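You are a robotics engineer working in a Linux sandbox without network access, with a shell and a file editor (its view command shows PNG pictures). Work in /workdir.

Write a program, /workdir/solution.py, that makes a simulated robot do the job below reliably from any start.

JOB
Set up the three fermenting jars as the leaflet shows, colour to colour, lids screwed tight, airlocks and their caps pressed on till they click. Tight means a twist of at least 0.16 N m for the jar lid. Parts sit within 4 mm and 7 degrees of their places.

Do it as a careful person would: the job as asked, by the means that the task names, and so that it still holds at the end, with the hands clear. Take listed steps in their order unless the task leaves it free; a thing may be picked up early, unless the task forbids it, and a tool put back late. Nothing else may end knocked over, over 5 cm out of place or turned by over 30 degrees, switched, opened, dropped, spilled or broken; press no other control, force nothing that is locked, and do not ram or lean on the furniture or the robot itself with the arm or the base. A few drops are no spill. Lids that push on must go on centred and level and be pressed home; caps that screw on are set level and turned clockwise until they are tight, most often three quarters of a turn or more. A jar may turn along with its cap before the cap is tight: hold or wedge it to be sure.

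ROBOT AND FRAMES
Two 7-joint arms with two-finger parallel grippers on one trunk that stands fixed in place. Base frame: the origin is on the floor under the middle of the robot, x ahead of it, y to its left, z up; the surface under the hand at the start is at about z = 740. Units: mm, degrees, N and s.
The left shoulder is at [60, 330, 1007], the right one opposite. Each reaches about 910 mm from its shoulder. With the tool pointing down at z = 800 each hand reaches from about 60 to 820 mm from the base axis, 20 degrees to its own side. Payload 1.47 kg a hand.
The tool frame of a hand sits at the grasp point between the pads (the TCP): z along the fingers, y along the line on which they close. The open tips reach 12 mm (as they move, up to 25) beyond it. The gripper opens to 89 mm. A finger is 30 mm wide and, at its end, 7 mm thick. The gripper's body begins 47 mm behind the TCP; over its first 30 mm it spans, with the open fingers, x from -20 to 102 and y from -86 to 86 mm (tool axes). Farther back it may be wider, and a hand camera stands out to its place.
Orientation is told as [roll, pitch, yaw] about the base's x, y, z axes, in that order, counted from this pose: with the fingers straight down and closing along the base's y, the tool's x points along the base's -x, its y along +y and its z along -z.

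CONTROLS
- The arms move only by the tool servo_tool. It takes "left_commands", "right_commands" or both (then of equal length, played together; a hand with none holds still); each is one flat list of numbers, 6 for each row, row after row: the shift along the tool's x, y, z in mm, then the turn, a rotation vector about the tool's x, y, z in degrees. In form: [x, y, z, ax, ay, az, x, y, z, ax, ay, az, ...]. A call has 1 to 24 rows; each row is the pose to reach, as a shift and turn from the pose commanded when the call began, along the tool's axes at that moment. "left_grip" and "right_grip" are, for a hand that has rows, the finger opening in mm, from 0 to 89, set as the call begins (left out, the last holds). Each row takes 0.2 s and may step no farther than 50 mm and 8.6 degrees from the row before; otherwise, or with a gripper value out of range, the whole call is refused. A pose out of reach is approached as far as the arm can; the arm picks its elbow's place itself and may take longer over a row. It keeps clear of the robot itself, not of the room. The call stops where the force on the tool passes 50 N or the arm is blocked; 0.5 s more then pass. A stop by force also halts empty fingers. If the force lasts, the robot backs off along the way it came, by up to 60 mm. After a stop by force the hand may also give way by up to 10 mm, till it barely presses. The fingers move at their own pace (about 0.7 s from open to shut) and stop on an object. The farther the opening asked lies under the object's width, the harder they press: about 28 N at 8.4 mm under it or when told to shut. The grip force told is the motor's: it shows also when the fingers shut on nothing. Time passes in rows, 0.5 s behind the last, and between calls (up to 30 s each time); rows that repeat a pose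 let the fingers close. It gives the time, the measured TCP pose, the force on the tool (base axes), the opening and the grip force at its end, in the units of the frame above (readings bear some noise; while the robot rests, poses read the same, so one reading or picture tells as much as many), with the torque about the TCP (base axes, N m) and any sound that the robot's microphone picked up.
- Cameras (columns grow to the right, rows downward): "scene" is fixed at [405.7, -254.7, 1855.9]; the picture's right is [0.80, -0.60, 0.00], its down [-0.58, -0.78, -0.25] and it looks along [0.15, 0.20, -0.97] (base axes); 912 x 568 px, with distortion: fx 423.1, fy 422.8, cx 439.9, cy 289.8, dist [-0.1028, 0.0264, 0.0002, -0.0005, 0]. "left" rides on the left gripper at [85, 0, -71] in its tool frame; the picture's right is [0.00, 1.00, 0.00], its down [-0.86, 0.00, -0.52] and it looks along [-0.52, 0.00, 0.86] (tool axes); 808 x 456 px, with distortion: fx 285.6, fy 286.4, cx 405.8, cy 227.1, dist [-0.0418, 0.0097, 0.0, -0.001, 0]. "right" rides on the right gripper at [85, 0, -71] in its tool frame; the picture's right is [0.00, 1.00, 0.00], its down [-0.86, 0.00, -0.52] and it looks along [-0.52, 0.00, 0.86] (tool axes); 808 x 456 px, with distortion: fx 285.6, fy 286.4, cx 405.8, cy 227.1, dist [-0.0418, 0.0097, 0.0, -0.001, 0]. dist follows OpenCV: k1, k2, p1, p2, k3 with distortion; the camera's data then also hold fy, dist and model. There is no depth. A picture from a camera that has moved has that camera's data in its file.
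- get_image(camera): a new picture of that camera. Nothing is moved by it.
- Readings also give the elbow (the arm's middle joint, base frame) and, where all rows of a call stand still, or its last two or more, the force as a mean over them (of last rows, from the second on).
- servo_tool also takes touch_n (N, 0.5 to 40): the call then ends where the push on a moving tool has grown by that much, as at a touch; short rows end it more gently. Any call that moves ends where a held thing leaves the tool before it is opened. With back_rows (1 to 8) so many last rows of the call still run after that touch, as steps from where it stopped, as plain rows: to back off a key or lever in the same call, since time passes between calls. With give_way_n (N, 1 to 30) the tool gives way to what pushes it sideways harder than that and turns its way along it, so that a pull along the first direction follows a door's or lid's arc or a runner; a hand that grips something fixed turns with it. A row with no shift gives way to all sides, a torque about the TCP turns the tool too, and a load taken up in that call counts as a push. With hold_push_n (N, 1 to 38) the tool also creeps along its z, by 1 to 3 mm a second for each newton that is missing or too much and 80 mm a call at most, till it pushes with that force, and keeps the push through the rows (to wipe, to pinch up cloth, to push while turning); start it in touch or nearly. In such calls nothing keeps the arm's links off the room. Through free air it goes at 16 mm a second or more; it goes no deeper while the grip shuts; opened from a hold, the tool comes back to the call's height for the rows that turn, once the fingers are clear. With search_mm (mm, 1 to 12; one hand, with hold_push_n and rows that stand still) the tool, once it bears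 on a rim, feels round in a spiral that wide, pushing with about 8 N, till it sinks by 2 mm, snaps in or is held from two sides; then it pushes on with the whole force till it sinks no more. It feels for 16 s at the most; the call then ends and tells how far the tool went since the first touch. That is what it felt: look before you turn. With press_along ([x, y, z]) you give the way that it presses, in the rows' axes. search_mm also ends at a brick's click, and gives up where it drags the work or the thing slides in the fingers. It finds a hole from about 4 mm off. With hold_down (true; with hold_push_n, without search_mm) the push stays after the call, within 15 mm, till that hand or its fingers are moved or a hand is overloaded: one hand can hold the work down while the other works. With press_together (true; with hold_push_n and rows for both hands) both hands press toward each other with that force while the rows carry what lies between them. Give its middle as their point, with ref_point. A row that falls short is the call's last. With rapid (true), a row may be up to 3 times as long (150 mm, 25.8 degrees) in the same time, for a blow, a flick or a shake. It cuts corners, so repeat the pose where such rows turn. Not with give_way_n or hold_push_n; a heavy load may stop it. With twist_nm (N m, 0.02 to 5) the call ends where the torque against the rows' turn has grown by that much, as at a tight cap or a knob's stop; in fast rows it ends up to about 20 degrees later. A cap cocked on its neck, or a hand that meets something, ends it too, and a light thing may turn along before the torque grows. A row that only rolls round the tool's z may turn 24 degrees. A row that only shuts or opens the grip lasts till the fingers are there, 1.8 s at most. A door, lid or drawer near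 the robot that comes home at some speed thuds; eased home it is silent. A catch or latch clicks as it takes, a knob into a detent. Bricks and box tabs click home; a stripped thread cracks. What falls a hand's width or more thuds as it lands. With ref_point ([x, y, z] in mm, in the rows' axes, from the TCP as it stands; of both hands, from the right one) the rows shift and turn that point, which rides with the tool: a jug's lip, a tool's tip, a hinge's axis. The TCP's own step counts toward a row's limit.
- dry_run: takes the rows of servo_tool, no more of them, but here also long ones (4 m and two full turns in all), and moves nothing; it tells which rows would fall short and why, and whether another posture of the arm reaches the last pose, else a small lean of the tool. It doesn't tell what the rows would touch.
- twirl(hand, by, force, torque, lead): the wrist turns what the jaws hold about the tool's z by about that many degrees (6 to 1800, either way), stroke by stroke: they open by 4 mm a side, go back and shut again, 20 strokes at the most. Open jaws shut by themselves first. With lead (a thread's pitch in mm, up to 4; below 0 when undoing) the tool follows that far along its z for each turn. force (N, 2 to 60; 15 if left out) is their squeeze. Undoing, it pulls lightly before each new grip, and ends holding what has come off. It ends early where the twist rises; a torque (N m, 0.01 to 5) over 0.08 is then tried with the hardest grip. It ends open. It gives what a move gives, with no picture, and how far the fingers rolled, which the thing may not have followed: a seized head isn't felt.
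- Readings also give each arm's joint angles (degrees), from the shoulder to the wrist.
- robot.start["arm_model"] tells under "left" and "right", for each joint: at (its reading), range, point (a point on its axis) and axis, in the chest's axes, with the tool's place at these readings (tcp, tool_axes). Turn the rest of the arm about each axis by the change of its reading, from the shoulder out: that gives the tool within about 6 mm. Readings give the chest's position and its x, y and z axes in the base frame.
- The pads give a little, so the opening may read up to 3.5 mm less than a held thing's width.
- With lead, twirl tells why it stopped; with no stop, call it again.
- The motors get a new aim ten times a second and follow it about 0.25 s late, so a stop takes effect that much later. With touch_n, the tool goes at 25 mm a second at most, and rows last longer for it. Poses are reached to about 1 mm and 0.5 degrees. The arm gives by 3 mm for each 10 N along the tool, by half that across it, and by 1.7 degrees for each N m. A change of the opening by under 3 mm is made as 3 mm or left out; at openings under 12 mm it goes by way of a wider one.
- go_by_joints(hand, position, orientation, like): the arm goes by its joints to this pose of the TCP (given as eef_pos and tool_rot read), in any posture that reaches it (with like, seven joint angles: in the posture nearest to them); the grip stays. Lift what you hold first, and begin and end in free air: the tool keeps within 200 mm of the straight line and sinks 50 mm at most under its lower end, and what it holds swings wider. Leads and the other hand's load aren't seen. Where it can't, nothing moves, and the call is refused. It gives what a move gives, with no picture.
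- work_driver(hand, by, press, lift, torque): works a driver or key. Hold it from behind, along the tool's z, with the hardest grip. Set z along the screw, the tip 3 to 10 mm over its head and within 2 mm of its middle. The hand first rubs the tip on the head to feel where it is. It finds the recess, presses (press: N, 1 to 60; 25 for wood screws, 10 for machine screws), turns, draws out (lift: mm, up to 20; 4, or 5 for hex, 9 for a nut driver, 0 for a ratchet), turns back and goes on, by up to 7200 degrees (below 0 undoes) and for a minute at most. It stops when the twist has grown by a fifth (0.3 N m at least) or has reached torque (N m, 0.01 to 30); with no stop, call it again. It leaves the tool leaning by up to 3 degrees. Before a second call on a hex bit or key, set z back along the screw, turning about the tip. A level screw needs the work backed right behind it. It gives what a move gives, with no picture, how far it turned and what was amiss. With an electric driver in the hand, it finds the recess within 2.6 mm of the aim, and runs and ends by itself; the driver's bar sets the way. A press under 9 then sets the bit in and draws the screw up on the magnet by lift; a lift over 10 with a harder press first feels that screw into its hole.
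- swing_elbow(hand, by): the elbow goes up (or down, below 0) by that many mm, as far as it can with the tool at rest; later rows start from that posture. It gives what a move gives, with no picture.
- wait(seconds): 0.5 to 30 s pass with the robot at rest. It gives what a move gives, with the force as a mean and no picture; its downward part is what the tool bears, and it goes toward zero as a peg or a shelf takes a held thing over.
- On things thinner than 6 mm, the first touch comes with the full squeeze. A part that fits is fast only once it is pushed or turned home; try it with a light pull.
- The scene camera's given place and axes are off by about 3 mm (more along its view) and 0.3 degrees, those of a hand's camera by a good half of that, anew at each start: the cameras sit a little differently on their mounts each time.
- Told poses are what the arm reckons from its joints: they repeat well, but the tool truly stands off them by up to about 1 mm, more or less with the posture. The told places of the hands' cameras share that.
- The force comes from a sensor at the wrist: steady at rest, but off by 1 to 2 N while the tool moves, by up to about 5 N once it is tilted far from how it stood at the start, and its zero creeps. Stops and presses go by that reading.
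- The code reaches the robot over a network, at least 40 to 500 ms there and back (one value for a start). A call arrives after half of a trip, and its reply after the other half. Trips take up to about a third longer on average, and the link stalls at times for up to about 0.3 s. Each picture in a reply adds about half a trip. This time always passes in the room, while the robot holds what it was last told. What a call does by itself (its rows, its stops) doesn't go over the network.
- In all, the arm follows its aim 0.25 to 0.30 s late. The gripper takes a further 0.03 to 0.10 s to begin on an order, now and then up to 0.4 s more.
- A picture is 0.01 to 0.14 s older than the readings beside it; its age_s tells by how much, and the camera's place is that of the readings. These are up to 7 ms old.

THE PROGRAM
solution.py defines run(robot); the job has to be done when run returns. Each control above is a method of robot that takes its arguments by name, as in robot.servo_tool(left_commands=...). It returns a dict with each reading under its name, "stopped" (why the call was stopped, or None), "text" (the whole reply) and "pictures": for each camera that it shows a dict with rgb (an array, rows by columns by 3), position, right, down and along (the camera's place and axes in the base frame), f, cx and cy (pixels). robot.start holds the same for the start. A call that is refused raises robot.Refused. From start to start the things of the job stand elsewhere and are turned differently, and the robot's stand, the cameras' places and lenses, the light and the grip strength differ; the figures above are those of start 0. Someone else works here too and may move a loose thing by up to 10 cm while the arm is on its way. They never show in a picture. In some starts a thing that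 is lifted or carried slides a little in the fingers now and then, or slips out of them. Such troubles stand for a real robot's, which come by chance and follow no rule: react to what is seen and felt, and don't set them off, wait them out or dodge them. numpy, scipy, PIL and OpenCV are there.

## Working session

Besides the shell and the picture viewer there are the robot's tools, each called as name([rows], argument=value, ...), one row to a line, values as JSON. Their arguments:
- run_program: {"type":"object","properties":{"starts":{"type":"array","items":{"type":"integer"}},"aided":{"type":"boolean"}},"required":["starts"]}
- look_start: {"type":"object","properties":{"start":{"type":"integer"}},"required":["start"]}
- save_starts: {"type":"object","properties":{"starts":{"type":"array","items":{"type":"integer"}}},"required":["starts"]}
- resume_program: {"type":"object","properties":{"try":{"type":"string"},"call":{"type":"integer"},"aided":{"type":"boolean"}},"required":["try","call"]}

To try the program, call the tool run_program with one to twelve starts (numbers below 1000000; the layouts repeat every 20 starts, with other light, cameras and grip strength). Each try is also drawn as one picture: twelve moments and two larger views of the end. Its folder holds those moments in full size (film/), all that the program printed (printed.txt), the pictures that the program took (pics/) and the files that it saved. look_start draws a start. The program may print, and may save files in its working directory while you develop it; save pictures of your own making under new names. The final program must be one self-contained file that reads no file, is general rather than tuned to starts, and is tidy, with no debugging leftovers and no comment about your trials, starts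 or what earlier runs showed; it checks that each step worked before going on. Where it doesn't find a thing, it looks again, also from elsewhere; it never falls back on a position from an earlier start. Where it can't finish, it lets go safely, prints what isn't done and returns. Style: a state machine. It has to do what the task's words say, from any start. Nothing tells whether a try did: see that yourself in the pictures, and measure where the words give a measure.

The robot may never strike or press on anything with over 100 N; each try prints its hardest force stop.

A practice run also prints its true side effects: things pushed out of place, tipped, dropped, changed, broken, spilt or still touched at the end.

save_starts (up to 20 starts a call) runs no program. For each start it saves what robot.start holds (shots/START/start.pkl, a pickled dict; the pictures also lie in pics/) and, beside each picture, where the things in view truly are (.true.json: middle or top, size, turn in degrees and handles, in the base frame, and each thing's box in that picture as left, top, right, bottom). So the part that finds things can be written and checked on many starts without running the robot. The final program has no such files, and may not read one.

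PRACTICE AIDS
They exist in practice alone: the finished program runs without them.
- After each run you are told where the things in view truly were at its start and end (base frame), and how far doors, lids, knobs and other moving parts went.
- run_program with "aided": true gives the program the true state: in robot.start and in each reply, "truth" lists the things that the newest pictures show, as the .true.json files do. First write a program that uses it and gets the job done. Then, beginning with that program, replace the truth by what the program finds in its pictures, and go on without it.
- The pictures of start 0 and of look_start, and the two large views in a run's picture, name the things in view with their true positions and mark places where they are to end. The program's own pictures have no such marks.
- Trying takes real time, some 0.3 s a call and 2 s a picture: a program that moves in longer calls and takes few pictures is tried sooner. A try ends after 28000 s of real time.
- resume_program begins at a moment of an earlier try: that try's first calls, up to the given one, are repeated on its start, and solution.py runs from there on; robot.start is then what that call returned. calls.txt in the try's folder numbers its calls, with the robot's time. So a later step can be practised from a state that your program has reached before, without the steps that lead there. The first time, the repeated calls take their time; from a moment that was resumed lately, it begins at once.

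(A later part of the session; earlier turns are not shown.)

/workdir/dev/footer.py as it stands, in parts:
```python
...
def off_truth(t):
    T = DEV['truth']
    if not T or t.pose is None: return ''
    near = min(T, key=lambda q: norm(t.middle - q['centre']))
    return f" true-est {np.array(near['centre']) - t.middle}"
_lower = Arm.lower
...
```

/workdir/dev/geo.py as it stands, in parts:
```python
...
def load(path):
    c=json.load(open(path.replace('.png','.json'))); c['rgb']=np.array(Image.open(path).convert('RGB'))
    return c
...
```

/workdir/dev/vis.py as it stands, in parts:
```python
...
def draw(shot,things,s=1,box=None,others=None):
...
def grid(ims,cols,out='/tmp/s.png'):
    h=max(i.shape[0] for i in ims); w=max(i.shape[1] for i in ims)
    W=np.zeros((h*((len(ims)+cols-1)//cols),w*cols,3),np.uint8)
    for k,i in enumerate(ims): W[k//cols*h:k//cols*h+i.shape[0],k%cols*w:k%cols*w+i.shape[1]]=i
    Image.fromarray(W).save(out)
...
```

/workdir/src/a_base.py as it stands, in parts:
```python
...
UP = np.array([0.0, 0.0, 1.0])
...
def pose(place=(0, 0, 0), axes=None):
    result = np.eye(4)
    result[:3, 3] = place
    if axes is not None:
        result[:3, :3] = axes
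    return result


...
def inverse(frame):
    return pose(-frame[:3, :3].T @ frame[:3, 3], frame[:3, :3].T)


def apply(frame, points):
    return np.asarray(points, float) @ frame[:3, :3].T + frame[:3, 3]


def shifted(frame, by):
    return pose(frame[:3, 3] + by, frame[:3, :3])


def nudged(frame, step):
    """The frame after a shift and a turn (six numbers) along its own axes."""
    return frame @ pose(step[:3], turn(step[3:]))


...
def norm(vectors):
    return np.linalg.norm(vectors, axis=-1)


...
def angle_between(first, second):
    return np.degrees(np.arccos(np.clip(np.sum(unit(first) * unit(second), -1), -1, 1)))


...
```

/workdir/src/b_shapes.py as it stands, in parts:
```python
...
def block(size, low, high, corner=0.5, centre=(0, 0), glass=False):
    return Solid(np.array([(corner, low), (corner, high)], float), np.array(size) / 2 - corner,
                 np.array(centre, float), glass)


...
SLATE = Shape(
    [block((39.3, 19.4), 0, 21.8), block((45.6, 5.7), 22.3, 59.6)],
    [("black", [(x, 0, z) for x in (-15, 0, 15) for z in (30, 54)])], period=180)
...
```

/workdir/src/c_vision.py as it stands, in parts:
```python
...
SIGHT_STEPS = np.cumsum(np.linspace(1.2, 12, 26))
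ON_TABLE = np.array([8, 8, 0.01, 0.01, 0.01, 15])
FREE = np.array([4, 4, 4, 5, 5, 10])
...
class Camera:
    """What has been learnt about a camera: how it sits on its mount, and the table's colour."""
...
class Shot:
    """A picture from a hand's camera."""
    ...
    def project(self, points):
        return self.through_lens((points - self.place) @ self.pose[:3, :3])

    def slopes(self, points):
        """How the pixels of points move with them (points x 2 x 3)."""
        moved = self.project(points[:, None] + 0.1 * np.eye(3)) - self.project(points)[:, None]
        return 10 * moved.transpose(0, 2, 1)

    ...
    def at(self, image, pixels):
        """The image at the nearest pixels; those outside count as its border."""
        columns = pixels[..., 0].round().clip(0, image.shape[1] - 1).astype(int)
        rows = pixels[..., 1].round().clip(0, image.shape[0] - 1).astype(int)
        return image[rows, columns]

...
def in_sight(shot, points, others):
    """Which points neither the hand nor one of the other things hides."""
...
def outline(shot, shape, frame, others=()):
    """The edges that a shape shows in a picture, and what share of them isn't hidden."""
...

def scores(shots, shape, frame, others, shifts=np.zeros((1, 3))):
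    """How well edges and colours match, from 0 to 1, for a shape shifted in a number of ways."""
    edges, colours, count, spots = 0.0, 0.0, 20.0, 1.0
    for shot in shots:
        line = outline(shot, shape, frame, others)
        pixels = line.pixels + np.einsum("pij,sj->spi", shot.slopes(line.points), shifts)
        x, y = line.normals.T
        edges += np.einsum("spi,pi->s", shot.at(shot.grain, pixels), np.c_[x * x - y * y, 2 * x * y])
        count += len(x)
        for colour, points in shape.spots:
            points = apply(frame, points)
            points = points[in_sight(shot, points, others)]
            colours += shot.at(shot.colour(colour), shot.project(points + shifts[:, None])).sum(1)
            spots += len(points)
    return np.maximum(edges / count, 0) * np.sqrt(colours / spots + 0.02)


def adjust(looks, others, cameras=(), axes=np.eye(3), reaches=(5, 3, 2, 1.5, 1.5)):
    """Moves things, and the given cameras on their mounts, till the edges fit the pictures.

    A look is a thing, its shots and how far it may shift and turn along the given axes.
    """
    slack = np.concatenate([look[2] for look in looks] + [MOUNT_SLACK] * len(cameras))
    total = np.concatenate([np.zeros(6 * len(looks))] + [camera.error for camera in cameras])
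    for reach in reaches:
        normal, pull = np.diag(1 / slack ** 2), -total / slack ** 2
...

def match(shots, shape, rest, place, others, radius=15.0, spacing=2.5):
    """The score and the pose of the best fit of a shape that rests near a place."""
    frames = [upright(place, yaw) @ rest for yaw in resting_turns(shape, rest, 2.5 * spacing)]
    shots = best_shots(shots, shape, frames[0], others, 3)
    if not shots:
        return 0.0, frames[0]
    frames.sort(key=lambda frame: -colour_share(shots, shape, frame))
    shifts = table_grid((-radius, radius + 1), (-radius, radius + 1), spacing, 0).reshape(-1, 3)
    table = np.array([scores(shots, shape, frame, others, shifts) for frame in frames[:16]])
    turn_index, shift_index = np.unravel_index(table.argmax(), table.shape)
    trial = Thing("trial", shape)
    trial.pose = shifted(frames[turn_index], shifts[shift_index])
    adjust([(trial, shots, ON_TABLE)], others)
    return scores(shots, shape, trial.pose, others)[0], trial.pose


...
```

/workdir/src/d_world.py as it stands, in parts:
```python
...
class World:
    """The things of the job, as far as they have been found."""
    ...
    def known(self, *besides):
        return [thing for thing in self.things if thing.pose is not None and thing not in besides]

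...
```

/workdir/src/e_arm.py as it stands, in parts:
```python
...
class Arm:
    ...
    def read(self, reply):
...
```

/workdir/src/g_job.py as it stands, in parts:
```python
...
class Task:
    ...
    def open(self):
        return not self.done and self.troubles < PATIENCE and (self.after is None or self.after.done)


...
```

View /workdir/runs/012_start0/film.png

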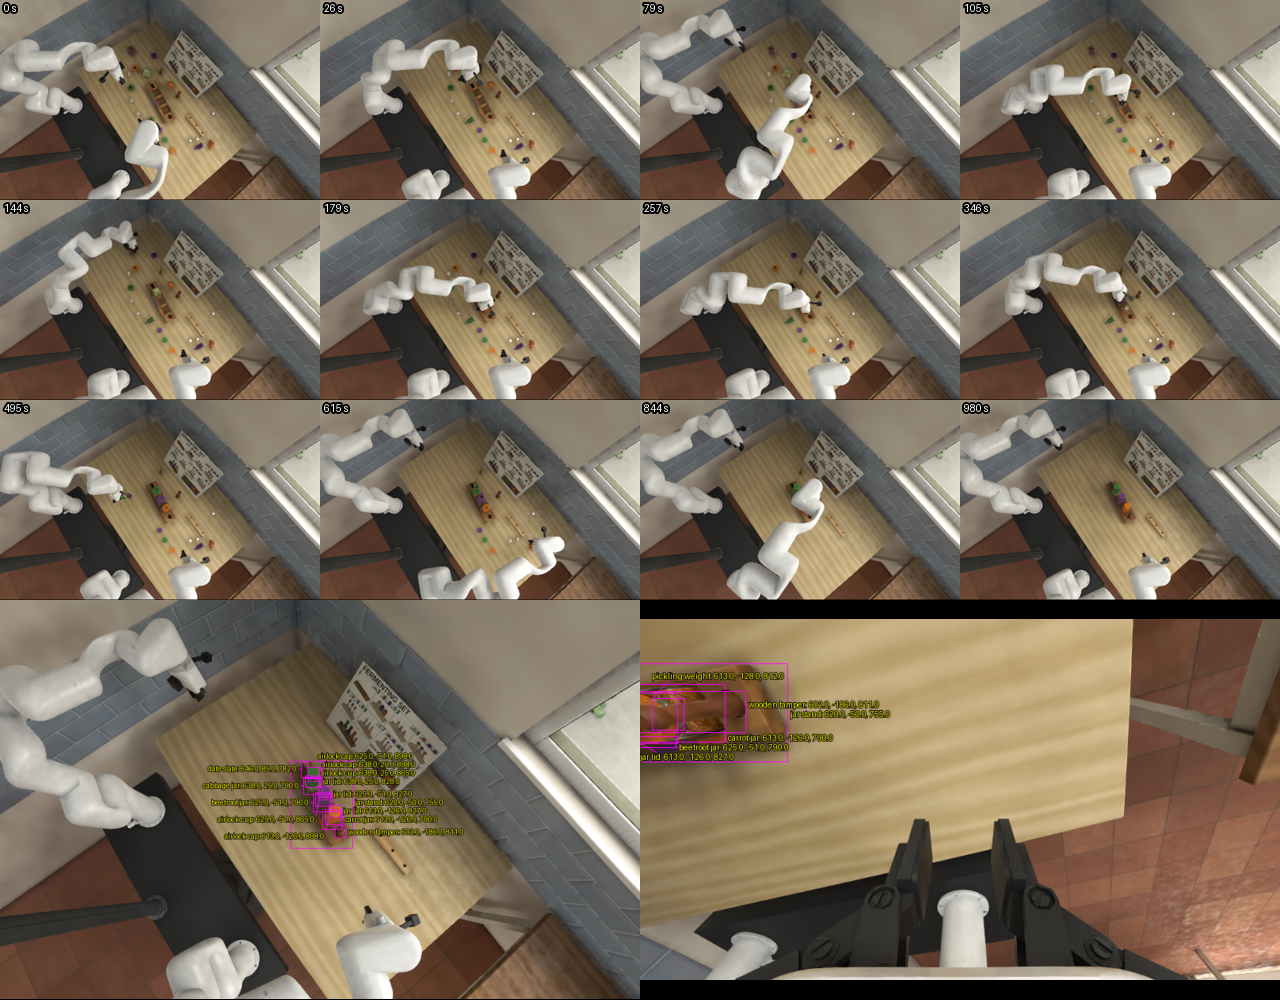

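```bash
cd /workdir; cat >> dev/vis.py <<'E'
def load_x(path):
    if not path.endswith('.pkl'): path=glob.glob(path+'*.pkl')[0]
    d=pickle.load(open(path,'rb'))
    p=dict(d['pic']); p['rgb']=cv2.imdecode(p['rgb'],1)
    cam=Camera(); cam.error=d['error']; cam.table_colours=list(d['colours'])
    shot=Shot(p,cam,d['opening'])
    w=World(); w.table=d['table']
    for t,f in zip(w.things,d['poses']): t.pose=f
    w.on_stand=[w.things[i] for i in d['on_stand']]
    d['part']=None if d['part'] is None else w.things[d['part']]
    d['support']=None if d['support'] is None else w.things[d['support']]
    return shot,w,d
E
cat > /tmp/a.py <<'E'
exec(open('/workdir/dev/vis.py').read())
ims=[]
for n in (83,84,86,90,91):
    shot,w,d=load_x(f'/workdir/runs/012_start0/x{n:03d}')
    c=shot.project(w.slate.middle).astype(int)
    x0,y0=c[0]-75,c[1]-70
    ims.append(draw(shot,[w.slate,w.stand],4,(x0,y0,x0+150,y0+150),w.known()))
    print(n,[ (q['name'],q['centre'],q.get('turn'),q.get('size')) for q in d['truth'] if 'slate' in q['name']], w.slate.middle)
grid(ims,3)
E
OMP_NUM_THREADS=1 python3 /tmp/a.py
```

```text
83 [('date slate', [775.0, 145.0, 770.0], None, [46.0, 20.0, 60.0])] [775.19 144.96 769.8 ]
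84 [('date slate', [648.0, 85.0, 811.0], None, [46.0, 20.0, 60.0])] [648.21  85.59 811.5 ]
86 [('date slate', [647.0, 83.0, 808.0], None, [46.0, 20.0, 60.0])] [647.09  85.05 811.04]
90 [('date slate', [646.0, 81.0, 807.0], None, [46.0, 20.0, 60.0])] [647.01  84.86 811.45]
91 [('date slate', [646.0, 85.0, 782.0], None, [46.0, 20.0, 60.0])] [647.09  84.84 779.85]
```

View /tmp/s.png

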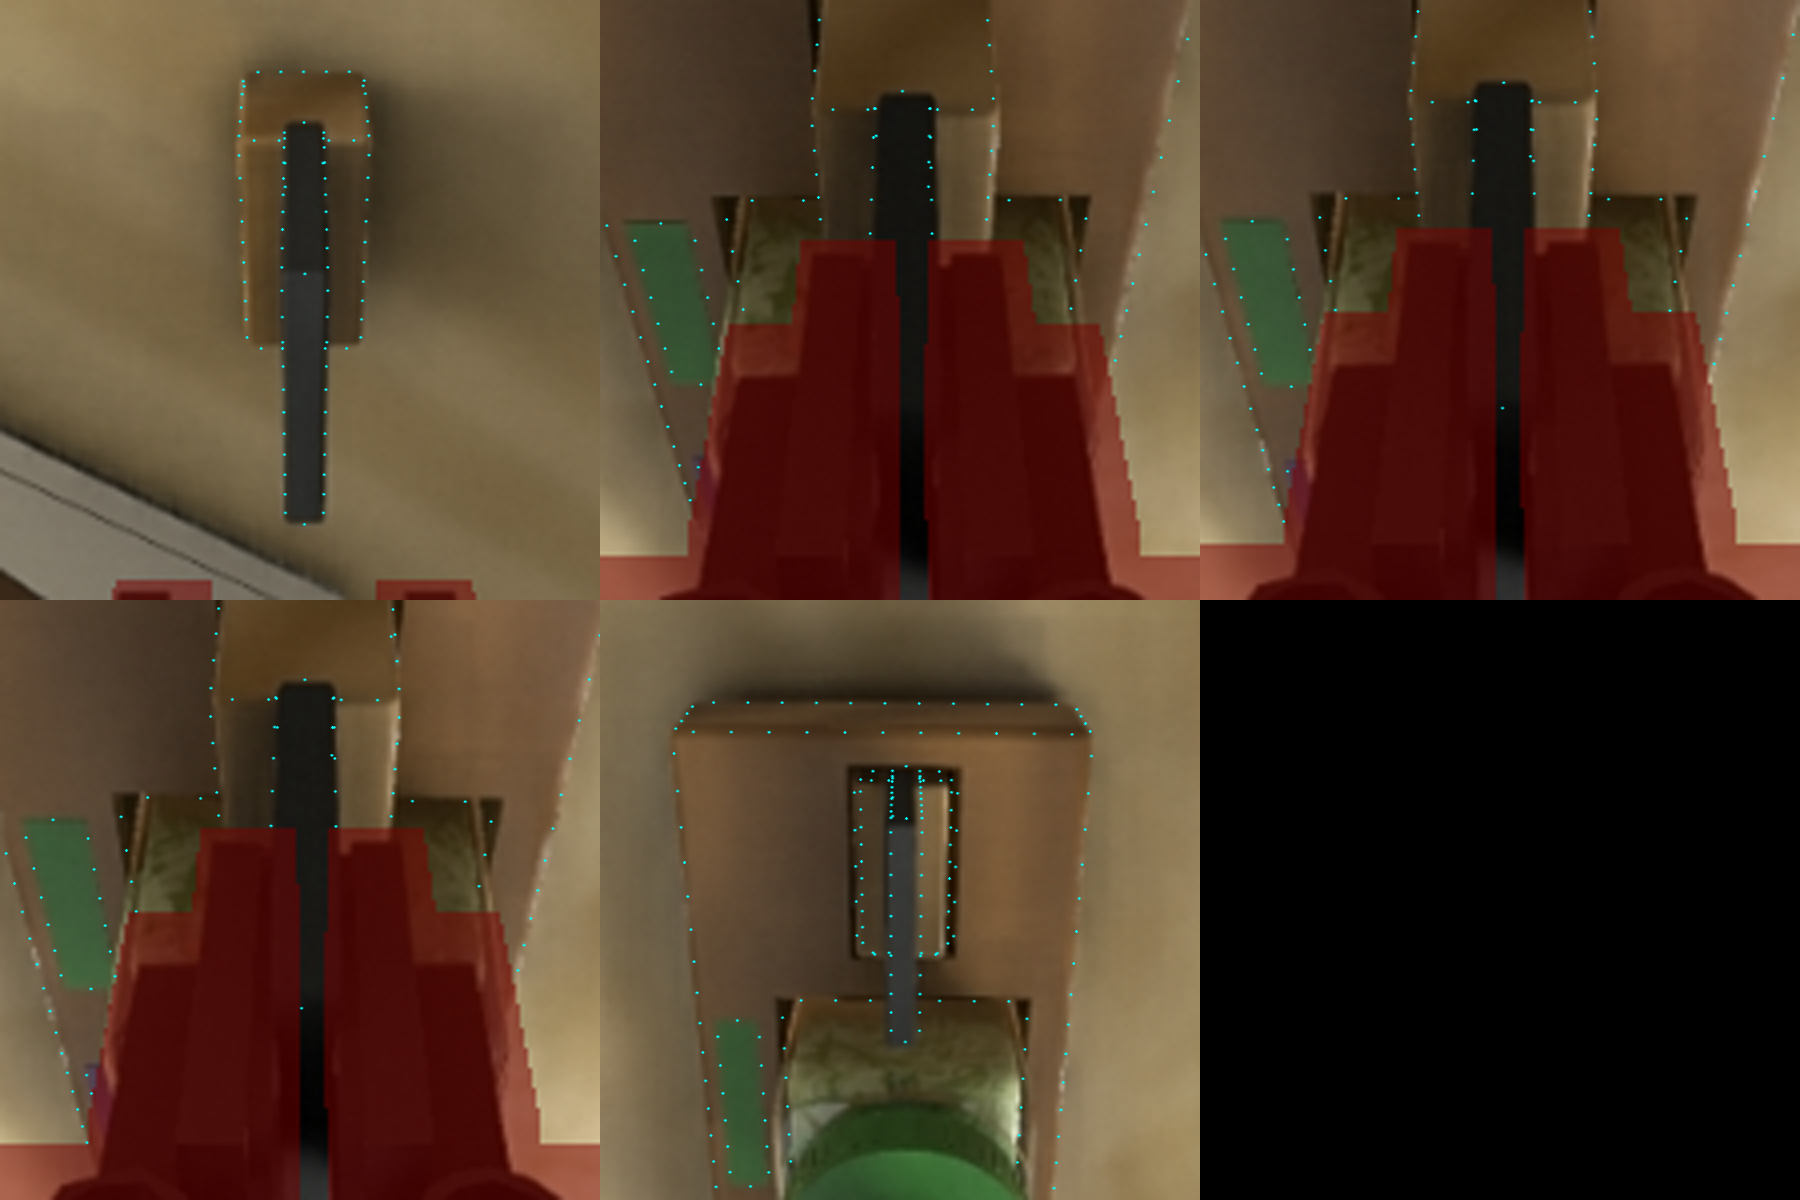

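```bash
cd /workdir; ls dev; grep -l hold_push dev/* runs/*/solution.py 2>/dev/null; awk '$0 ~ /touch_n/' runs/012_start0/calls.txt | cut -c1-60 | head -0; grep -n "" runs/012_start0/calls.txt | sed -n 228,246p | cut -c1-260; grep -h -i "push\|snap" runs/00[4-9]*/printed.txt | cut -c1-220 | head -40
```

```text
arm0.py
dims.py
footer.py
geo.py
plan_test.py
sheet.py
vis.py
xlib.py
runs/007_start0/solution.py
runs/008_start0/solution.py
runs/009_start0/solution.py
228:228 559.1 s swing_elbow
229:229 564.1 s servo_tool
230:230 566.2 s servo_tool
231:231 566.3 s get_image
232:232 567.6 s servo_tool
233:233 569.7 s servo_tool
234:234 570.9 s servo_tool
235:235 572.8 s servo_tool
236:236 576.9 s servo_tool
237:237 578.8 s swing_elbow
238:238 581.4 s servo_tool
239:239 581.5 s get_image
240:240 583.0 s servo_tool
241:241 585.9 s servo_tool
242:242 587.1 s servo_tool
243:243 592.5 s servo_tool
244:244 596.1 s servo_tool
245:245 596.2 s get_image
246:246 597.6 s servo_tool
162 rows r [625.2, 26.6, 890.4] [0.6, -46.1, -9.5] F [-6.1, -3.0, 28.0] M [-0.48, -0.02, -0.29] o 33.9 28.0 j [84, 43, -54, 107, -12, 15, -112] ['heard: snap']
228 rows r [638.1, 25.7, 905.6] [0.8, 0.3, -98.6] F [-2.1, -0.1, 21.5] M [-0.01, -0.01, -0.03] o 39.1 23.4 j [53, 53, -42, 57, 33, 78, -63] ['heard: snap']
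159 rows r [625.3, 26.2, 890.5] [0.5, -46.1, -9.6] F [-6.8, -3.2, 28.7] M [-0.49, 0.22, -0.28] o 33.9 27.7 j [84, 43, -54, 107, -12, 15, -112] ['heard: snap']
{'stopped': None, 'clock': 159.2, "right joints allow a turn about the tool's z of": [340.0, -90.0], 'heard': 'snap', 'pictures': {}}
```

```bash
cd /workdir; grep -n -B3 -A6 hold_push runs/009_start0/solution.py | cut -c1-200 | head -70; grep -B4 -A3 "snap" runs/008_start0/printed.txt runs/009_start0/printed.txt | cut -c1-230; sed -n 208,216p runs/012_start0/calls.txt
```

```text
79-def run(robot):
80-    x=X(robot); h='right'
81-    R=x.pose(h)[1]; dn=R.T@[0,0,-1.]
82:    x.rows(h,[np.zeros(6)]*10,hold_push_n=30,press_along=list(dn)); print({k:v for k,v in x.last.items() if not k.startswith(('left_','right_','chest','text'))})
83-    x.last=robot.wait(seconds=1); x.say(h,'wait')
84-    x.rows(h,[np.zeros(6)]*3,tag='zero')
85-    x.grip(h,50)
86-    for i in range(3): x.rows(h,[np.r_[-dn*2,0,0,0]]*3,tag='up2')
87-    x.rows(h,[np.r_[-dn*40,0,0,0]]*3,tag='up40')
88-    x.move(h,sp(-76,1000),rpy(0,0,-99),grip=22); x.move(h,sp(-76,935))
89-    x.by(h,[0,0,-20],touch_n=3,step=3,hold=0)
90:    x.rows(h,[np.zeros(6)]*10,hold_push_n=35)
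91-    x.last=robot.wait(seconds=1); x.say(h,'wait')
92-    for i in range(3): x.rows(h,[np.r_[0,0,-2,0,0,0]]*3,tag='up2')
93-    x.rows(h,[np.r_[0,0,-20,0,0,0]]*3,tag='up20')
94-    x.rows(h,[np.r_[0,0,3*i,0,0,0] for i in range(1,15)],touch_n=35,tag='touch35')
95-    x.last=robot.wait(seconds=1); x.say(h,'wait')
96-    for i in range(3): x.rows(h,[np.r_[0,0,-2,0,0,0]]*3,tag='up2')
runs/008_start0/printed.txt-158 rows r [623.4, 25.9, 892.2] [0.0, -45.2, -8.9] F [-2.7, -0.5, 12.2] M [-0.34, 0.38, -0.19] o 33.9 28.3 j [84, 42, -54, 107, -11, 16, -113] 
runs/008_start0/printed.txt-160 rows r [623.9, 26.5, 891.8] [0.1, -45.5, -9.1] F [-4.6, -2.5, 20.6] M [-0.45, 0.42, -0.21] o 33.9 28.2 j [84, 42, -54, 107, -11, 16, -112] 
runs/008_start0/printed.txt:162 rows r [625.2, 26.6, 890.4] [0.6, -46.1, -9.5] F [-6.1, -3.0, 28.0] M [-0.48, -0.02, -0.29] o 33.9 28.0 j [84, 43, -54, 107, -12, 15, -112] ['heard: snap']
runs/008_start0/printed.txt-164 rows r [625.8, 26.7, 890.3] [0.8, -46.8, -9.8] F [-8.5, -4.0, 37.0] M [-0.65, 0.03, -0.32] o 33.9 27.8 j [85, 43, -55, 107, -12, 14, -111] 
runs/008_start0/printed.txt-166 grip r [626.1, 26.6, 890.5] [0.7, -46.9, -9.7] F [0.8, 1.7, 1.7] M [-0.16, 0.31, -0.16] o 49.9 0.1 j [85, 43, -55, 107, -12, 14, -110] 
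runs/008_start0/printed.txt-168 MISS [584.  33. 933.] r [582.6, 32.8, 907.3] [-0.1, -45.2, -8.7] F [0.8, 1.6, 1.8] M [-0.15, 0.31, -0.15] o 49.9 0.0 j [94, 37, -59, 113, -15, 18, -108] 
--
runs/008_start0/printed.txt-220 move r [636.5, 24.2, 936.7] [0.0, -0.3, -98.7] F [-0.3, 0.5, 0.0] M [-0.08, -0.06, 0.0] o 39.1 23.1 j [50, 52, -41, 51, 31, 84, -61] 
runs/008_start0/printed.txt-222 MISS [636.  24. 907.] r [636.4, 24.1, 927.5] [0.0, -0.3, -98.7] F [-0.4, 0.4, 0.6] M [-0.03, -0.1, 0.0] o 39.1 23.7 j [51, 53, -43, 53, 33, 83, -62] ["stopped in row 5 (right hand): the force on the
runs/008_start0/printed.txt-224 rows r [637.2, 24.4, 919.7] [0.4, -0.1, -98.6] F [-1.1, 0.6, 11.6] M [-0.14, -0.06, 0.01] o 39.1 23.9 j [52, 53, -43, 55, 33, 81, -63] 
runs/008_start0/printed.txt-226 rows r [638.0, 25.4, 917.9] [0.8, 0.3, -98.6] F [-1.5, -0.3, 18.1] M [-0.06, -0.02, 0.0] o 39.1 23.4 j [52, 53, -43, 56, 33, 80, -63] 
runs/008_start0/printed.txt:228 rows r [638.1, 25.7, 905.6] [0.8, 0.3, -98.6] F [-2.1, -0.1, 21.5] M [-0.01, -0.01, -0.03] o 39.1 23.4 j [53, 53, -42, 57, 33, 78, -63] ['heard: snap']
runs/008_start0/printed.txt-230 rows r [638.8, 26.0, 881.9] [0.8, 0.5, -98.6] F [-5.6, -0.7, 25.7] M [-0.19, -0.09, -0.04] o 38.3 26.4 j [53, 54, -41, 60, 34, 75, -64] 
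runs/008_start0/printed.txt-232 grip r [638.5, 26.0, 881.8] [0.8, 0.5, -98.7] F [0.0, 0.4, 0.3] M [-0.06, 0.0, 0.01] o 56.0 0.1 j [53, 54, -41, 60, 33, 75, -64] 
runs/008_start0/printed.txt-233 MISS [638.  26. 922.] r [636.8, 23.5, 902.9] [-0.1, -0.2, -98.7] F [-0.5, 0.3, 0.1] M [-0.06, -0.07, 0.0] o 56.0 0.0 j [52, 53, -41, 57, 32, 79, -63] 
--
runs/009_start0/printed.txt:159 rows r [625.3, 26.2, 890.5] [0.5, -46.1, -9.6] F [-6.8, -3.2, 28.7] M [-0.49, 0.22, -0.28] o 33.9 27.7 j [84, 43, -54, 107, -12, 15, -112] ['heard: snap']
runs/009_start0/printed.txt:{'stopped': None, 'clock': 159.2, "right joints allow a turn about the tool's z of": [340.0, -90.0], 'heard': 'snap', 'pictures': {}}
runs/009_start0/printed.txt-161 wait r [625.4, 26.5, 890.5] [0.6, -46.2, -9.6] F [-6.2, -2.6, 28.6] M [-0.49, 0.2, -0.31] o 33.9 27.5 j [84, 43, -54, 107, -12, 15, -111] 
runs/009_start0/printed.txt-162 zero r [625.5, 26.6, 890.4] [0.6, -46.2, -9.6] F [-6.0, -2.6, 28.4] M [-0.47, 0.17, -0.28] o 33.9 28.0 j [84, 43, -54, 107, -12, 15, -111] 
runs/009_start0/printed.txt-164 grip r [625.7, 26.5, 889.8] [0.6, -46.5, -9.6] F [0.7, 1.7, 1.7] M [-0.15, 0.29, -0.16] o 49.9 0.0 j [85, 43, -55, 107, -12, 14, -111] 
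208 516.4 s servo_tool
209 517.6 s servo_tool
210 522.2 s servo_tool
211 523.6 s swing_elbow
212 526.2 s servo_tool
213 526.3 s get_image
214 527.7 s servo_tool
215 530.4 s servo_tool
216 535.3 s servo_tool
```

```bash
cd /workdir; tail -32 runs/009_start0/printed.txt | cut -c1-330; sed -n 216,220p runs/012_start0/calls.txt
```

```text
159 rows r [625.3, 26.2, 890.5] [0.5, -46.1, -9.6] F [-6.8, -3.2, 28.7] M [-0.49, 0.22, -0.28] o 33.9 27.7 j [84, 43, -54, 107, -12, 15, -112] ['heard: snap']
{'stopped': None, 'clock': 159.2, "right joints allow a turn about the tool's z of": [340.0, -90.0], 'heard': 'snap', 'pictures': {}}
161 wait r [625.4, 26.5, 890.5] [0.6, -46.2, -9.6] F [-6.2, -2.6, 28.6] M [-0.49, 0.2, -0.31] o 33.9 27.5 j [84, 43, -54, 107, -12, 15, -111] 
162 zero r [625.5, 26.6, 890.4] [0.6, -46.2, -9.6] F [-6.0, -2.6, 28.4] M [-0.47, 0.17, -0.28] o 33.9 28.0 j [84, 43, -54, 107, -12, 15, -111] 
164 grip r [625.7, 26.5, 889.8] [0.6, -46.5, -9.6] F [0.7, 1.7, 1.7] M [-0.15, 0.29, -0.16] o 49.9 0.0 j [85, 43, -55, 107, -12, 14, -111] 
165 up2 r [622.4, 26.3, 873.5] [0.0, -45.1, -9.2] F [0.6, 1.9, 1.7] M [-0.18, 0.28, -0.17] o 49.9 0.0 j [83, 43, -53, 107, -12, 14, -111] 
166 up2 r [622.6, 26.0, 875.8] [0.0, -45.1, -9.2] F [0.6, 1.8, 1.9] M [-0.16, 0.31, -0.17] o 49.9 0.0 j [83, 43, -53, 107, -12, 14, -111] 
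168 up2 r [622.6, 26.1, 876.5] [0.0, -45.1, -9.2] F [0.6, 1.6, 1.6] M [-0.15, 0.28, -0.15] o 49.9 0.0 j [83, 43, -53, 107, -12, 15, -111] 
169 up40 r [622.7, 26.5, 917.6] [0.0, -45.1, -9.2] F [0.8, 1.8, 1.7] M [-0.16, 0.31, -0.18] o 49.9 0.0 j [84, 38, -54, 106, -14, 19, -113] 
170 MISS [ 636.   24. 1000.] r [626.2, 27.0, 941.1] [15.2, -28.3, -38.8] F [0.7, 1.6, 1.1] M [-0.19, 0.21, -0.11] o 22.0 0.1 j [76, 34, -47, 96, 2, 35, -107] ['stopped in row 4 (right hand): the held thing left the tool; the commanded pose is now the measured one']
171 move r [636.2, 23.9, 935.0] [15.1, -28.4, -38.7] F [0.3, 1.2, 1.7] M [-0.14, 0.21, -0.07] o 22.0 0.2 j [74, 36, -46, 95, 3, 35, -108] 
173 MISS [636.  24. 915.] r [636.3, 25.4, 925.4] [15.1, -28.4, -38.7] F [0.6, 2.1, 1.8] M [-0.17, 0.25, -0.1] o 22.0 0.1 j [73, 36, -45, 95, 3, 34, -108] ["stopped in row 6 (right hand): the force on the tool changed by as much as was asked; the commanded pose now lies on the row's line, as far along as the tool got"]
176 rows r [661.6, 19.9, 924.9] [16.3, -29.3, -39.8] F [-1.3, -3.4, 35.4] M [-0.77, 0.45, -0.15] o 22.3 2.0 j [69, 39, -43, 91, 4, 33, -109] 
178 wait r [661.5, 19.1, 924.2] [16.4, -29.5, -39.8] F [-0.6, -3.1, 35.1] M [-0.74, 0.43, -0.1] o 24.1 8.3 j [69, 39, -43, 92, 4, 33, -108] 
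180 up2 r [661.4, 19.4, 924.6] [16.1, -29.8, -39.5] F [0.9, 1.9, 4.5] M [-0.15, 0.23, -0.09] o 12.5 0.1 j [69, 39, -43, 92, 3, 33, -108] ['stopped in row 3 (right hand): the held thing left the tool; the commanded pose is now the measured one']
182 up2 r [660.5, 19.4, 925.7] [16.2, -29.9, -39.4] F [0.3, 2.0, 4.1] M [-0.18, 0.21, -0.1] o 21.5 0.2 j [69, 39, -43, 92, 3, 33, -108] 
183 up2 r [658.4, 20.0, 927.2] [16.1, -29.8, -39.4] F [0.1, 2.2, 3.2] M [-0.16, 0.2, -0.09] o 21.2 0.0 j [70, 38, -43, 92, 2, 33, -108] 
184 up20 r [648.3, 21.1, 943.2] [16.1, -29.8, -39.3] F [0.7, 1.3, 1.5] M [-0.14, 0.24, -0.08] o 21.5 0.0 j [72, 36, -45, 93, 1, 34, -107] 
187 touch35 r [671.0, 17.1, 907.6] [16.0, -29.8, -39.3] F [0.4, 1.3, 1.3] M [-0.15, 0.2, -0.08] o 21.2 0.1 j [66, 41, -41, 91, 3, 31, -108] 
189 wait r [671.0, 17.1, 907.9] [16.1, -29.8, -39.3] F [0.4, 1.7, 1.4] M [-0.2, 0.19, -0.11] o 21.2 0.1 j [66, 41, -41, 91, 3, 31, -108] 
190 up2 r [670.2, 18.0, 909.8] [16.1, -29.8, -39.4] F [0.9, 1.7, 1.3] M [-0.2, 0.25, -0.13] o 21.5 0.1 j [66, 41, -41, 91, 3, 31, -108] 
192 up2 r [668.8, 18.3, 911.8] [16.1, -29.8, -39.4] F [0.8, 1.7, 1.4] M [-0.2, 0.24, -0.13] o 21.5 0.0 j [67, 40, -41, 91, 2, 32, -108] 
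193 up2 r [667.5, 18.1, 913.0] [16.1, -29.8, -39.4] F [0.9, 1.5, 1.4] M [-0.17, 0.26, -0.1] o 21.5 0.0 j [67, 40, -41, 91, 2, 32, -108] 
194 up20 r [656.8, 19.9, 929.7] [16.1, -29.8, -39.3] F [0.5, 1.5, 1.2] M [-0.17, 0.2, -0.1] o 21.5 0.1 j [70, 38, -44, 92, 3, 33, -108] 
216 535.3 s servo_tool
217 540.3 s servo_tool
218 542.4 s servo_tool
219 544.5 s servo_tool
220 546.8 s servo_tool
```

```bash
cd /workdir; cat > /tmp/a.py <<'E'
exec(open('/workdir/dev/vis.py').read())
ims=[]
for n in (61,63,64,69,72,73,76,78):
    shot,w,d=load_x(f'/workdir/runs/012_start0/x{n:03d}')
    t=d['support'] if n!=61 else d['part']
    c=shot.project(apply(t.pose,(0,0,65))).astype(int)
    x0,y0=c[0]-60,c[1]-75
    ims.append(draw(shot,[t,d['part']],4,(x0,y0,x0+120,y0+140),w.known()))
grid(ims,4)
E
OMP_NUM_THREADS=1 python3 /tmp/a.py
```

```text
(no output)
```

View /tmp/s.png

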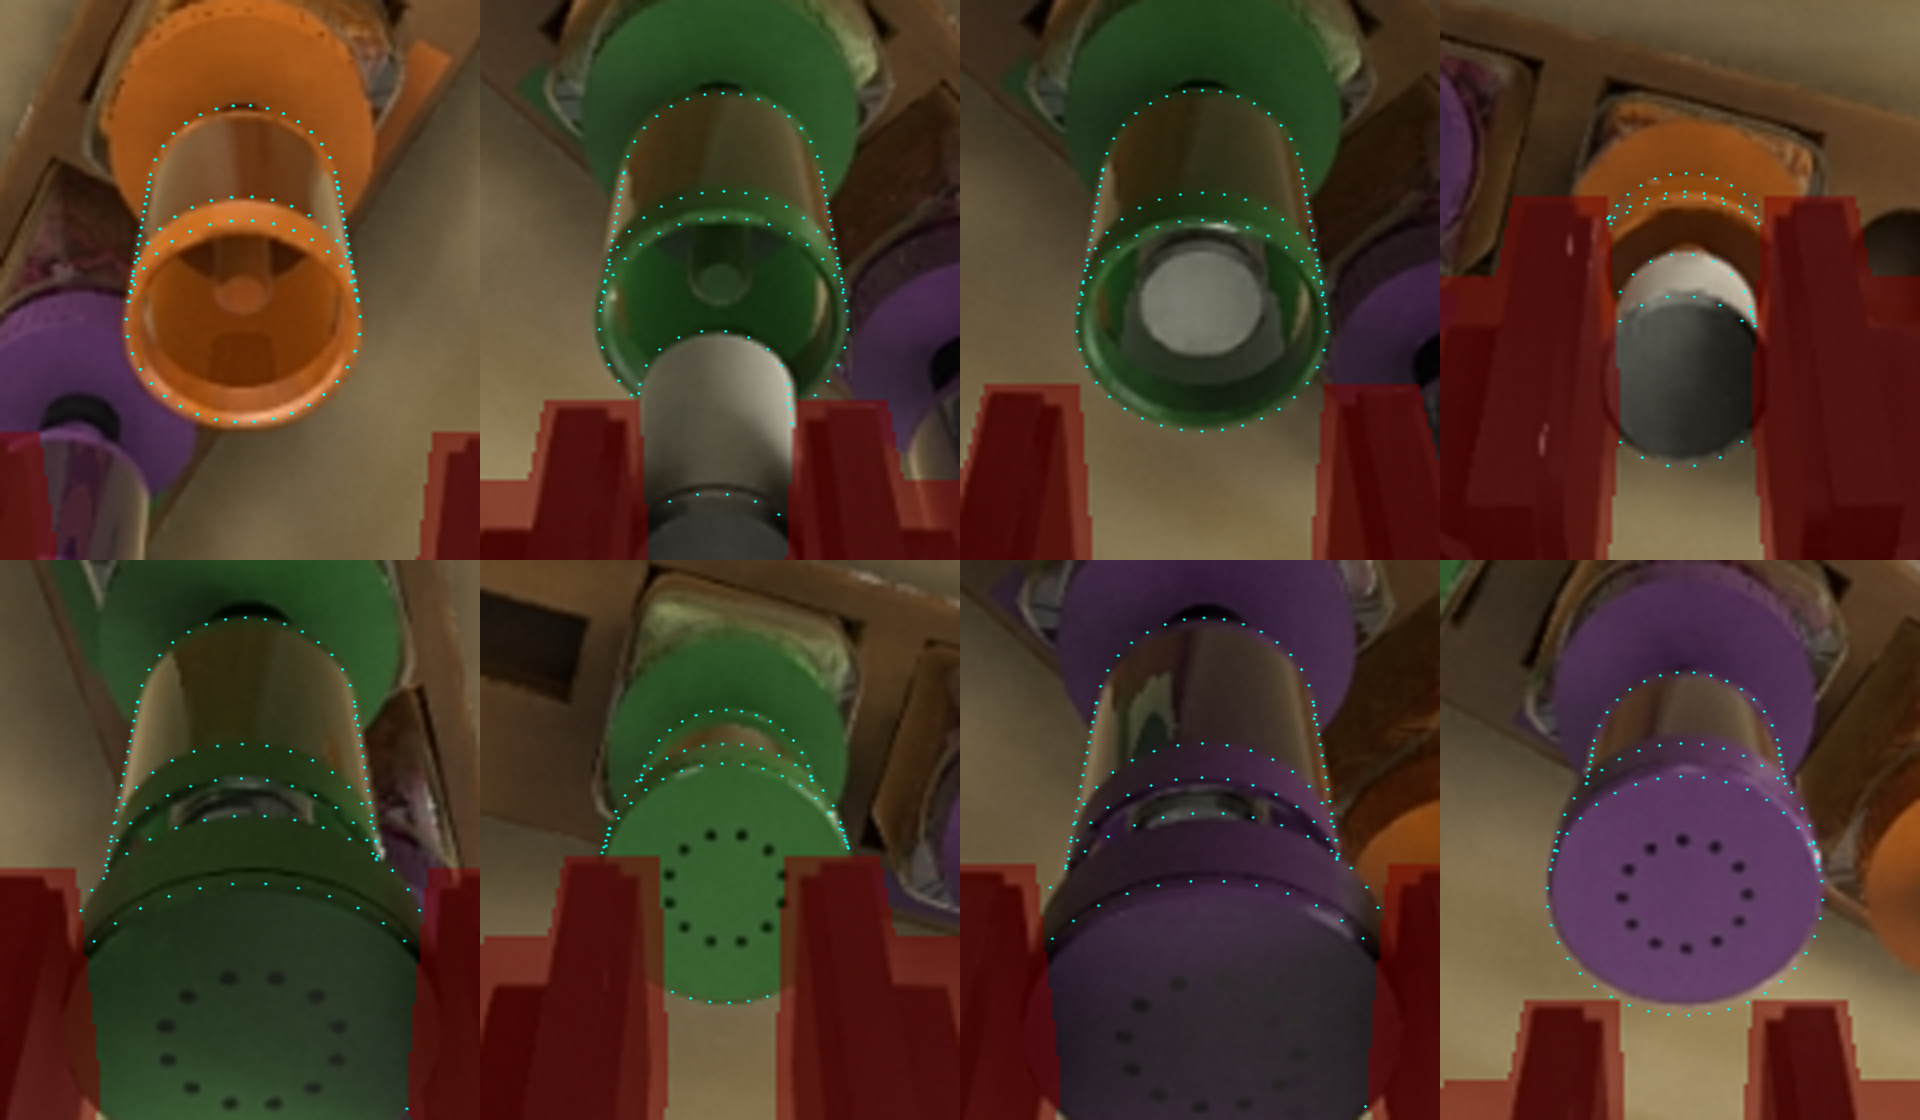

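```bash
cd /workdir; python3 - <<'E'
import re
p='src/c_vision.py'; s=open(p).read()
old=s[s.index('def scores('):s.index('def adjust(')]
new='''def edge_scores(shots, shape, frame, others, shifts=STILL):
    """How well the edges match, from 0 to 1, for a shape shifted in a number of ways."""
    edges, count = np.zeros(len(shifts)), 20
    for shot in shots:
        line = outline(shot, shape, frame, others)
        pixels = line.pixels + np.einsum("pij,sj->spi", shot.slopes(line.points), shifts)
        x, y = line.normals.T
        edges += np.einsum("spi,pi->s", shot.at(shot.grain, pixels), np.c_[x * x - y * y, 2 * x * y])
        count += len(x)
    return np.maximum(edges / count, 0)


def scores(shots, shape, frame, others, shifts=STILL):
    """How well edges and colours match together."""
    colours, count = np.zeros(len(shifts)), 1
    for shot, (colour, points) in itertools.product(shots, shape.spots):
        points = apply(frame, points)
        points = points[in_sight(shot, points, others)]
        colours += shot.at(shot.colour(colour), shot.project(points + shifts[:, None])).sum(1)
        count += len(points)
    return edge_scores(shots, shape, frame, others, shifts) * np.sqrt(colours / count + 0.02)


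'''
s=s.replace(old,new)
s=s.replace('ON_TABLE = np.array(','STILL = np.zeros((1, 3))\nON_TABLE = np.array(')
s=s.replace('radius=15.0, spacing=2.5','radius=15.0, spacing=2.5')
open(p,'w').write(s)
p='src/b_shapes.py'; s=open(p).read()
s=s.replace('[block((39.3, 19.4), 0, 21.8), block((45.6, 5.7), 22.3, 59.6)]','[block((39.6, 19.8), 0, 21.8), block((45.6, 5.8), 22.3, 59.8)]')
open(p,'w').write(s)
E
cat > /tmp/a.py <<'E'
exec(open('/workdir/dev/vis.py').read())
IN_HAND=np.array([0.3,0.1,0.3,0.1,0.8,0.1])
def fit(shot,part,at,hold):
    axes=at[:3,:3]; part.pose=at@hold
    slides=np.array([(x,0,z) for x in np.arange(-9,9.1,1) for z in np.arange(-6,14.1,1)])@axes.T
    pads,angles=at@pose(15*UP),np.arange(-16,17,4)
    frames=[nudged(pads,(0,0,0,0,a,0))@inverse(pads)@part.pose for a in angles]
    table=np.array([edge_scores([shot],part.shape,f,(),slides) for f in frames])
    z=table[4,np.argmin(norm(slides))]
    table-=0.008*abs(slides[:,2])+0.03*norm(slides[:,:2])+0.012*np.abs(angles)[:,None]
    a,s=np.unravel_index(table.argmax(),table.shape)
    part.pose=shifted(frames[a],slides[s])
    adjust([(part,[shot],IN_HAND)],(),axes=axes)
    return z,angles[a],slides[s],edge_scores([shot],part.shape,part.pose,())[0]
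for f in sorted(glob.glob('/workdir/runs/012_start0/x*_se[at]*.pkl')):
    shot,w,d=load_x(f); part=d['part']; b=d['at']@d['hold']
    r=fit(shot,part,d['at'],d['hold'])
    near=min(d['truth'],key=lambda q:norm(part.middle-q['centre']))
    print(f[-14:],part.name,'%.2f'%r[0],r[1],r[2],'%.2f'%r[3],'moved',part.middle-apply(b,part.shape.middle),'%.1f'%angle_between(b[:3,2],part.pose[:3,2]),'true-est',near['centre']-part.middle)
print()
for f in sorted(glob.glob('/workdir/runs/012_start0/x*_verify.pkl')):
    shot,w,d=load_x(f); part=d['part']; b=part.pose; o=w.known(part)
    adjust([(part,[shot],np.array([1,1,0.5,1,1,2]))],o)
    print(f[-15:],part.name,'e %.2f s %.2f'%(edge_scores([shot],part.shape,part.pose,o)[0],scores([shot],part.shape,part.pose,o)[0]),'moved',part.middle-apply(b,part.shape.middle),'%.1f'%angle_between(b[:3,2],part.pose[:3,2]))
E
OMP_NUM_THREADS=1 python3 /tmp/a.py
```

```text
/x018_seat.pkl cabbage jar 0.37 0 [0. 0. 1.] 0.44 moved [-0.62 -0.03  0.58] 0.5 true-est [-0.48 -0.33 -0.44]
/x021_seat.pkl beetroot jar 0.38 0 [0. 0. 0.] 0.38 moved [ 0.03 -0.05 -0.01] 0.0 true-est [-0.01  0.18  0.15]
/x024_seat.pkl carrot jar 0.41 0 [0. 0. 0.] 0.40 moved [ 0.06 -0.01  0.14] 0.1 true-est [ 0.45  0.53 -0.64]
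/x027_seat.pkl weight 0.38 0 [-0.  0.  1.] 0.41 moved [-0.    0.01  0.8 ] 0.9 true-est [-0.72  0.65 -0.82]
/x030_seat.pkl weight 0.45 0 [-0.  0.  1.] 0.47 moved [-0.31  0.12  0.97] 0.6 true-est [-0.39  0.93 -0.39]
/x033_seat.pkl weight 0.39 0 [ 0.2  -0.16 -0.97] 0.44 moved [ 0.15 -0.15 -0.99] 0.2 true-est [ 0.29 -0.65  1.29]
/x036_seat.pkl green lid 0.56 0 [0. 0. 0.] 0.56 moved [ 0.21 -0.27  0.11] 0.2 true-est [0.17 0.32 0.28]
/x040_seat.pkl purple lid 0.56 0 [0. 0. 0.] 0.55 moved [0.16 0.13 0.36] 0.0 true-est [ 0.23 -0.3  -0.15]
/x044_seat.pkl orange lid 0.59 0 [0. 0. 0.] 0.59 moved [-0.2  -0.08  0.43] 0.1 true-est [ -0.68  -0.41 -37.62]
8_set_down.pkl green airlock 0.43 0 [-0. -0. -1.] 0.52 moved [ 0.3  -0.3  -0.64] 0.4 true-est [0.69 0.08 0.54]
/x050_seat.pkl green airlock 0.49 0 [-0.25  0.66 -0.71] 0.54 moved [-0.11  0.02 -0.82] 0.1 true-est [0.32 0.24 0.42]
3_set_down.pkl purple airlock 0.50 0 [-0.  0.  1.] 0.53 moved [ 0.17 -0.04  0.94] 0.3 true-est [257.45 -74.95  11.35]
/x055_seat.pkl purple airlock 0.47 0 [-0.26  0.66 -0.7 ] 0.51 moved [-0.02 -0.   -0.77] 0.4 true-est [ -0.16   0.09 -57.65]
8_set_down.pkl orange airlock 0.52 0 [0. 0. 0.] 0.54 moved [ 0.01 -0.01  0.5 ] 0.1 true-est [256.6  -76.31  11.32]
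/x060_seat.pkl orange airlock 0.51 0 [0. 0. 0.] 0.52 moved [ 0.2  0.1 -0.1] 0.8 true-est [ -0.21  -0.52 -73.39]
/x063_seat.pkl bell 0.44 0 [0. 0. 0.] 0.44 moved [-0.08 -0.17  0.2 ] 0.6 true-est [-0.41 -0.19  0.15]
/x066_seat.pkl bell 0.47 0 [0. 0. 0.] 0.47 moved [-0.29 -0.07  0.22] 0.8 true-est [-1.59  0.08 -0.18]
/x069_seat.pkl bell 0.43 0 [0. 0. 0.] 0.44 moved [ 0.39 -0.03 -0.07] 0.4 true-est [-0.12  0.1   0.92]
/x072_seat.pkl green cap 0.38 0 [0. 0. 0.] 0.38 moved [0.09 0.03 0.  ] 0.6 true-est [-0.92  0.54 -0.5 ]
/x076_seat.pkl purple cap 0.45 0 [0. 0. 0.] 0.46 moved [-0.12 -0.21  0.26] 0.4 true-est [ -2.89   1.17 -42.56]
/x080_seat.pkl orange cap 0.53 0 [0. 0. 0.] 0.54 moved [-0.26 -0.2   0.12] 0.0 true-est [ -3.04   0.28 -41.52]
/x084_seat.pkl slate 0.46 0 [0. 0. 0.] 0.48 moved [ 0.18 -0.21  0.22] 0.2 true-est [-0.39 -0.38 -0.82]
/x085_seat.pkl slate 0.48 0 [0. 0. 0.] 0.48 moved [-0.1  -0.16  0.09] 0.4 true-est [-0.31 -1.21 -2.24]
/x086_seat.pkl slate 0.47 0 [0. 0. 0.] 0.48 moved [-0.05 -0.   -0.06] 0.3 true-est [-0.05 -2.05 -3.08]
/x087_seat.pkl slate 0.48 0 [0. 0. 0.] 0.49 moved [-0.1  -0.21  0.12] 0.4 true-est [-0.28 -3.21 -3.74]
/x088_seat.pkl slate 0.49 0 [0. 0. 0.] 0.50 moved [ 0.02 -0.05 -0.03] 0.1 true-est [-1.13 -3.91 -5.15]
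/x089_seat.pkl slate 0.48 0 [0. 0. 0.] 0.48 moved [ 0.04 -0.04 -0.08] 0.1 true-est [-0.87 -2.87 -4.01]
/x090_seat.pkl slate 0.48 0 [0. 0. 0.] 0.49 moved [ 0.04 -0.29  0.12] 0.5 true-est [-1.06 -3.57 -4.67]
/x093_seat.pkl tamper 0.44 0 [0. 0. 0.] 0.44 moved [0.05 0.02 0.08] 0.3 true-est [ 0.02  0.94 -0.5 ]

x019_verify.pkl cabbage jar e 0.54 s 0.50 moved [ 0.88 -0.08 -0.15] 0.7
x022_verify.pkl beetroot jar e 0.50 s 0.35 moved [-0.15 -0.45 -0.25] 0.4
x025_verify.pkl carrot jar e 0.49 s 0.34 moved [ 0.34 -0.82 -0.2 ] 1.0
x028_verify.pkl weight e 0.48 s 0.42 moved [-0.07 -0.84 -0.18] 1.2
x031_verify.pkl weight e 0.43 s 0.40 moved [-0.32 -0.37  0.17] 0.4
x034_verify.pkl weight e 0.49 s 0.45 moved [-0.41 -0.77 -0.41] 1.1
x038_verify.pkl green lid e 0.57 s 0.51 moved [-0.36 -0.63  0.57] 0.1
x042_verify.pkl purple lid e 0.60 s 0.55 moved [-0.34  0.48  0.47] 0.2
x046_verify.pkl orange lid e 0.65 s 0.55 moved [-1.05  0.5   0.92] 0.4
x051_verify.pkl green airlock e 0.68 s 0.25 moved [0.72 0.74 0.69] 0.0
x056_verify.pkl purple airlock e 0.70 s 0.33 moved [-0.52  0.76  0.3 ] 0.3
x061_verify.pkl orange airlock e 0.72 s 0.50 moved [-0.26  0.63  0.39] 0.5
x064_verify.pkl bell e 0.00 s 0.00 moved [0. 0. 0.] 0.0
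x067_verify.pkl bell e 0.00 s 0.00 moved [0. 0. 0.] 0.0
x070_verify.pkl bell e 0.00 s 0.00 moved [0. 0. 0.] 0.0
x074_verify.pkl green cap e 0.60 s 0.56 moved [ 0.78  1.03 -0.28] 0.5
x078_verify.pkl purple cap e 0.58 s 0.54 moved [ 1.19  0.43 -0.49] 1.1
x082_verify.pkl orange cap e 0.65 s 0.56 moved [ 0.9   0.73 -0.26] 0.5
x091_verify.pkl slate e 0.51 s 0.46 moved [-1.   -0.87  0.14] 0.4
x094_verify.pkl tamper e 0.43 s 0.30 moved [-0.08 -1.    0.33] 0.7
```

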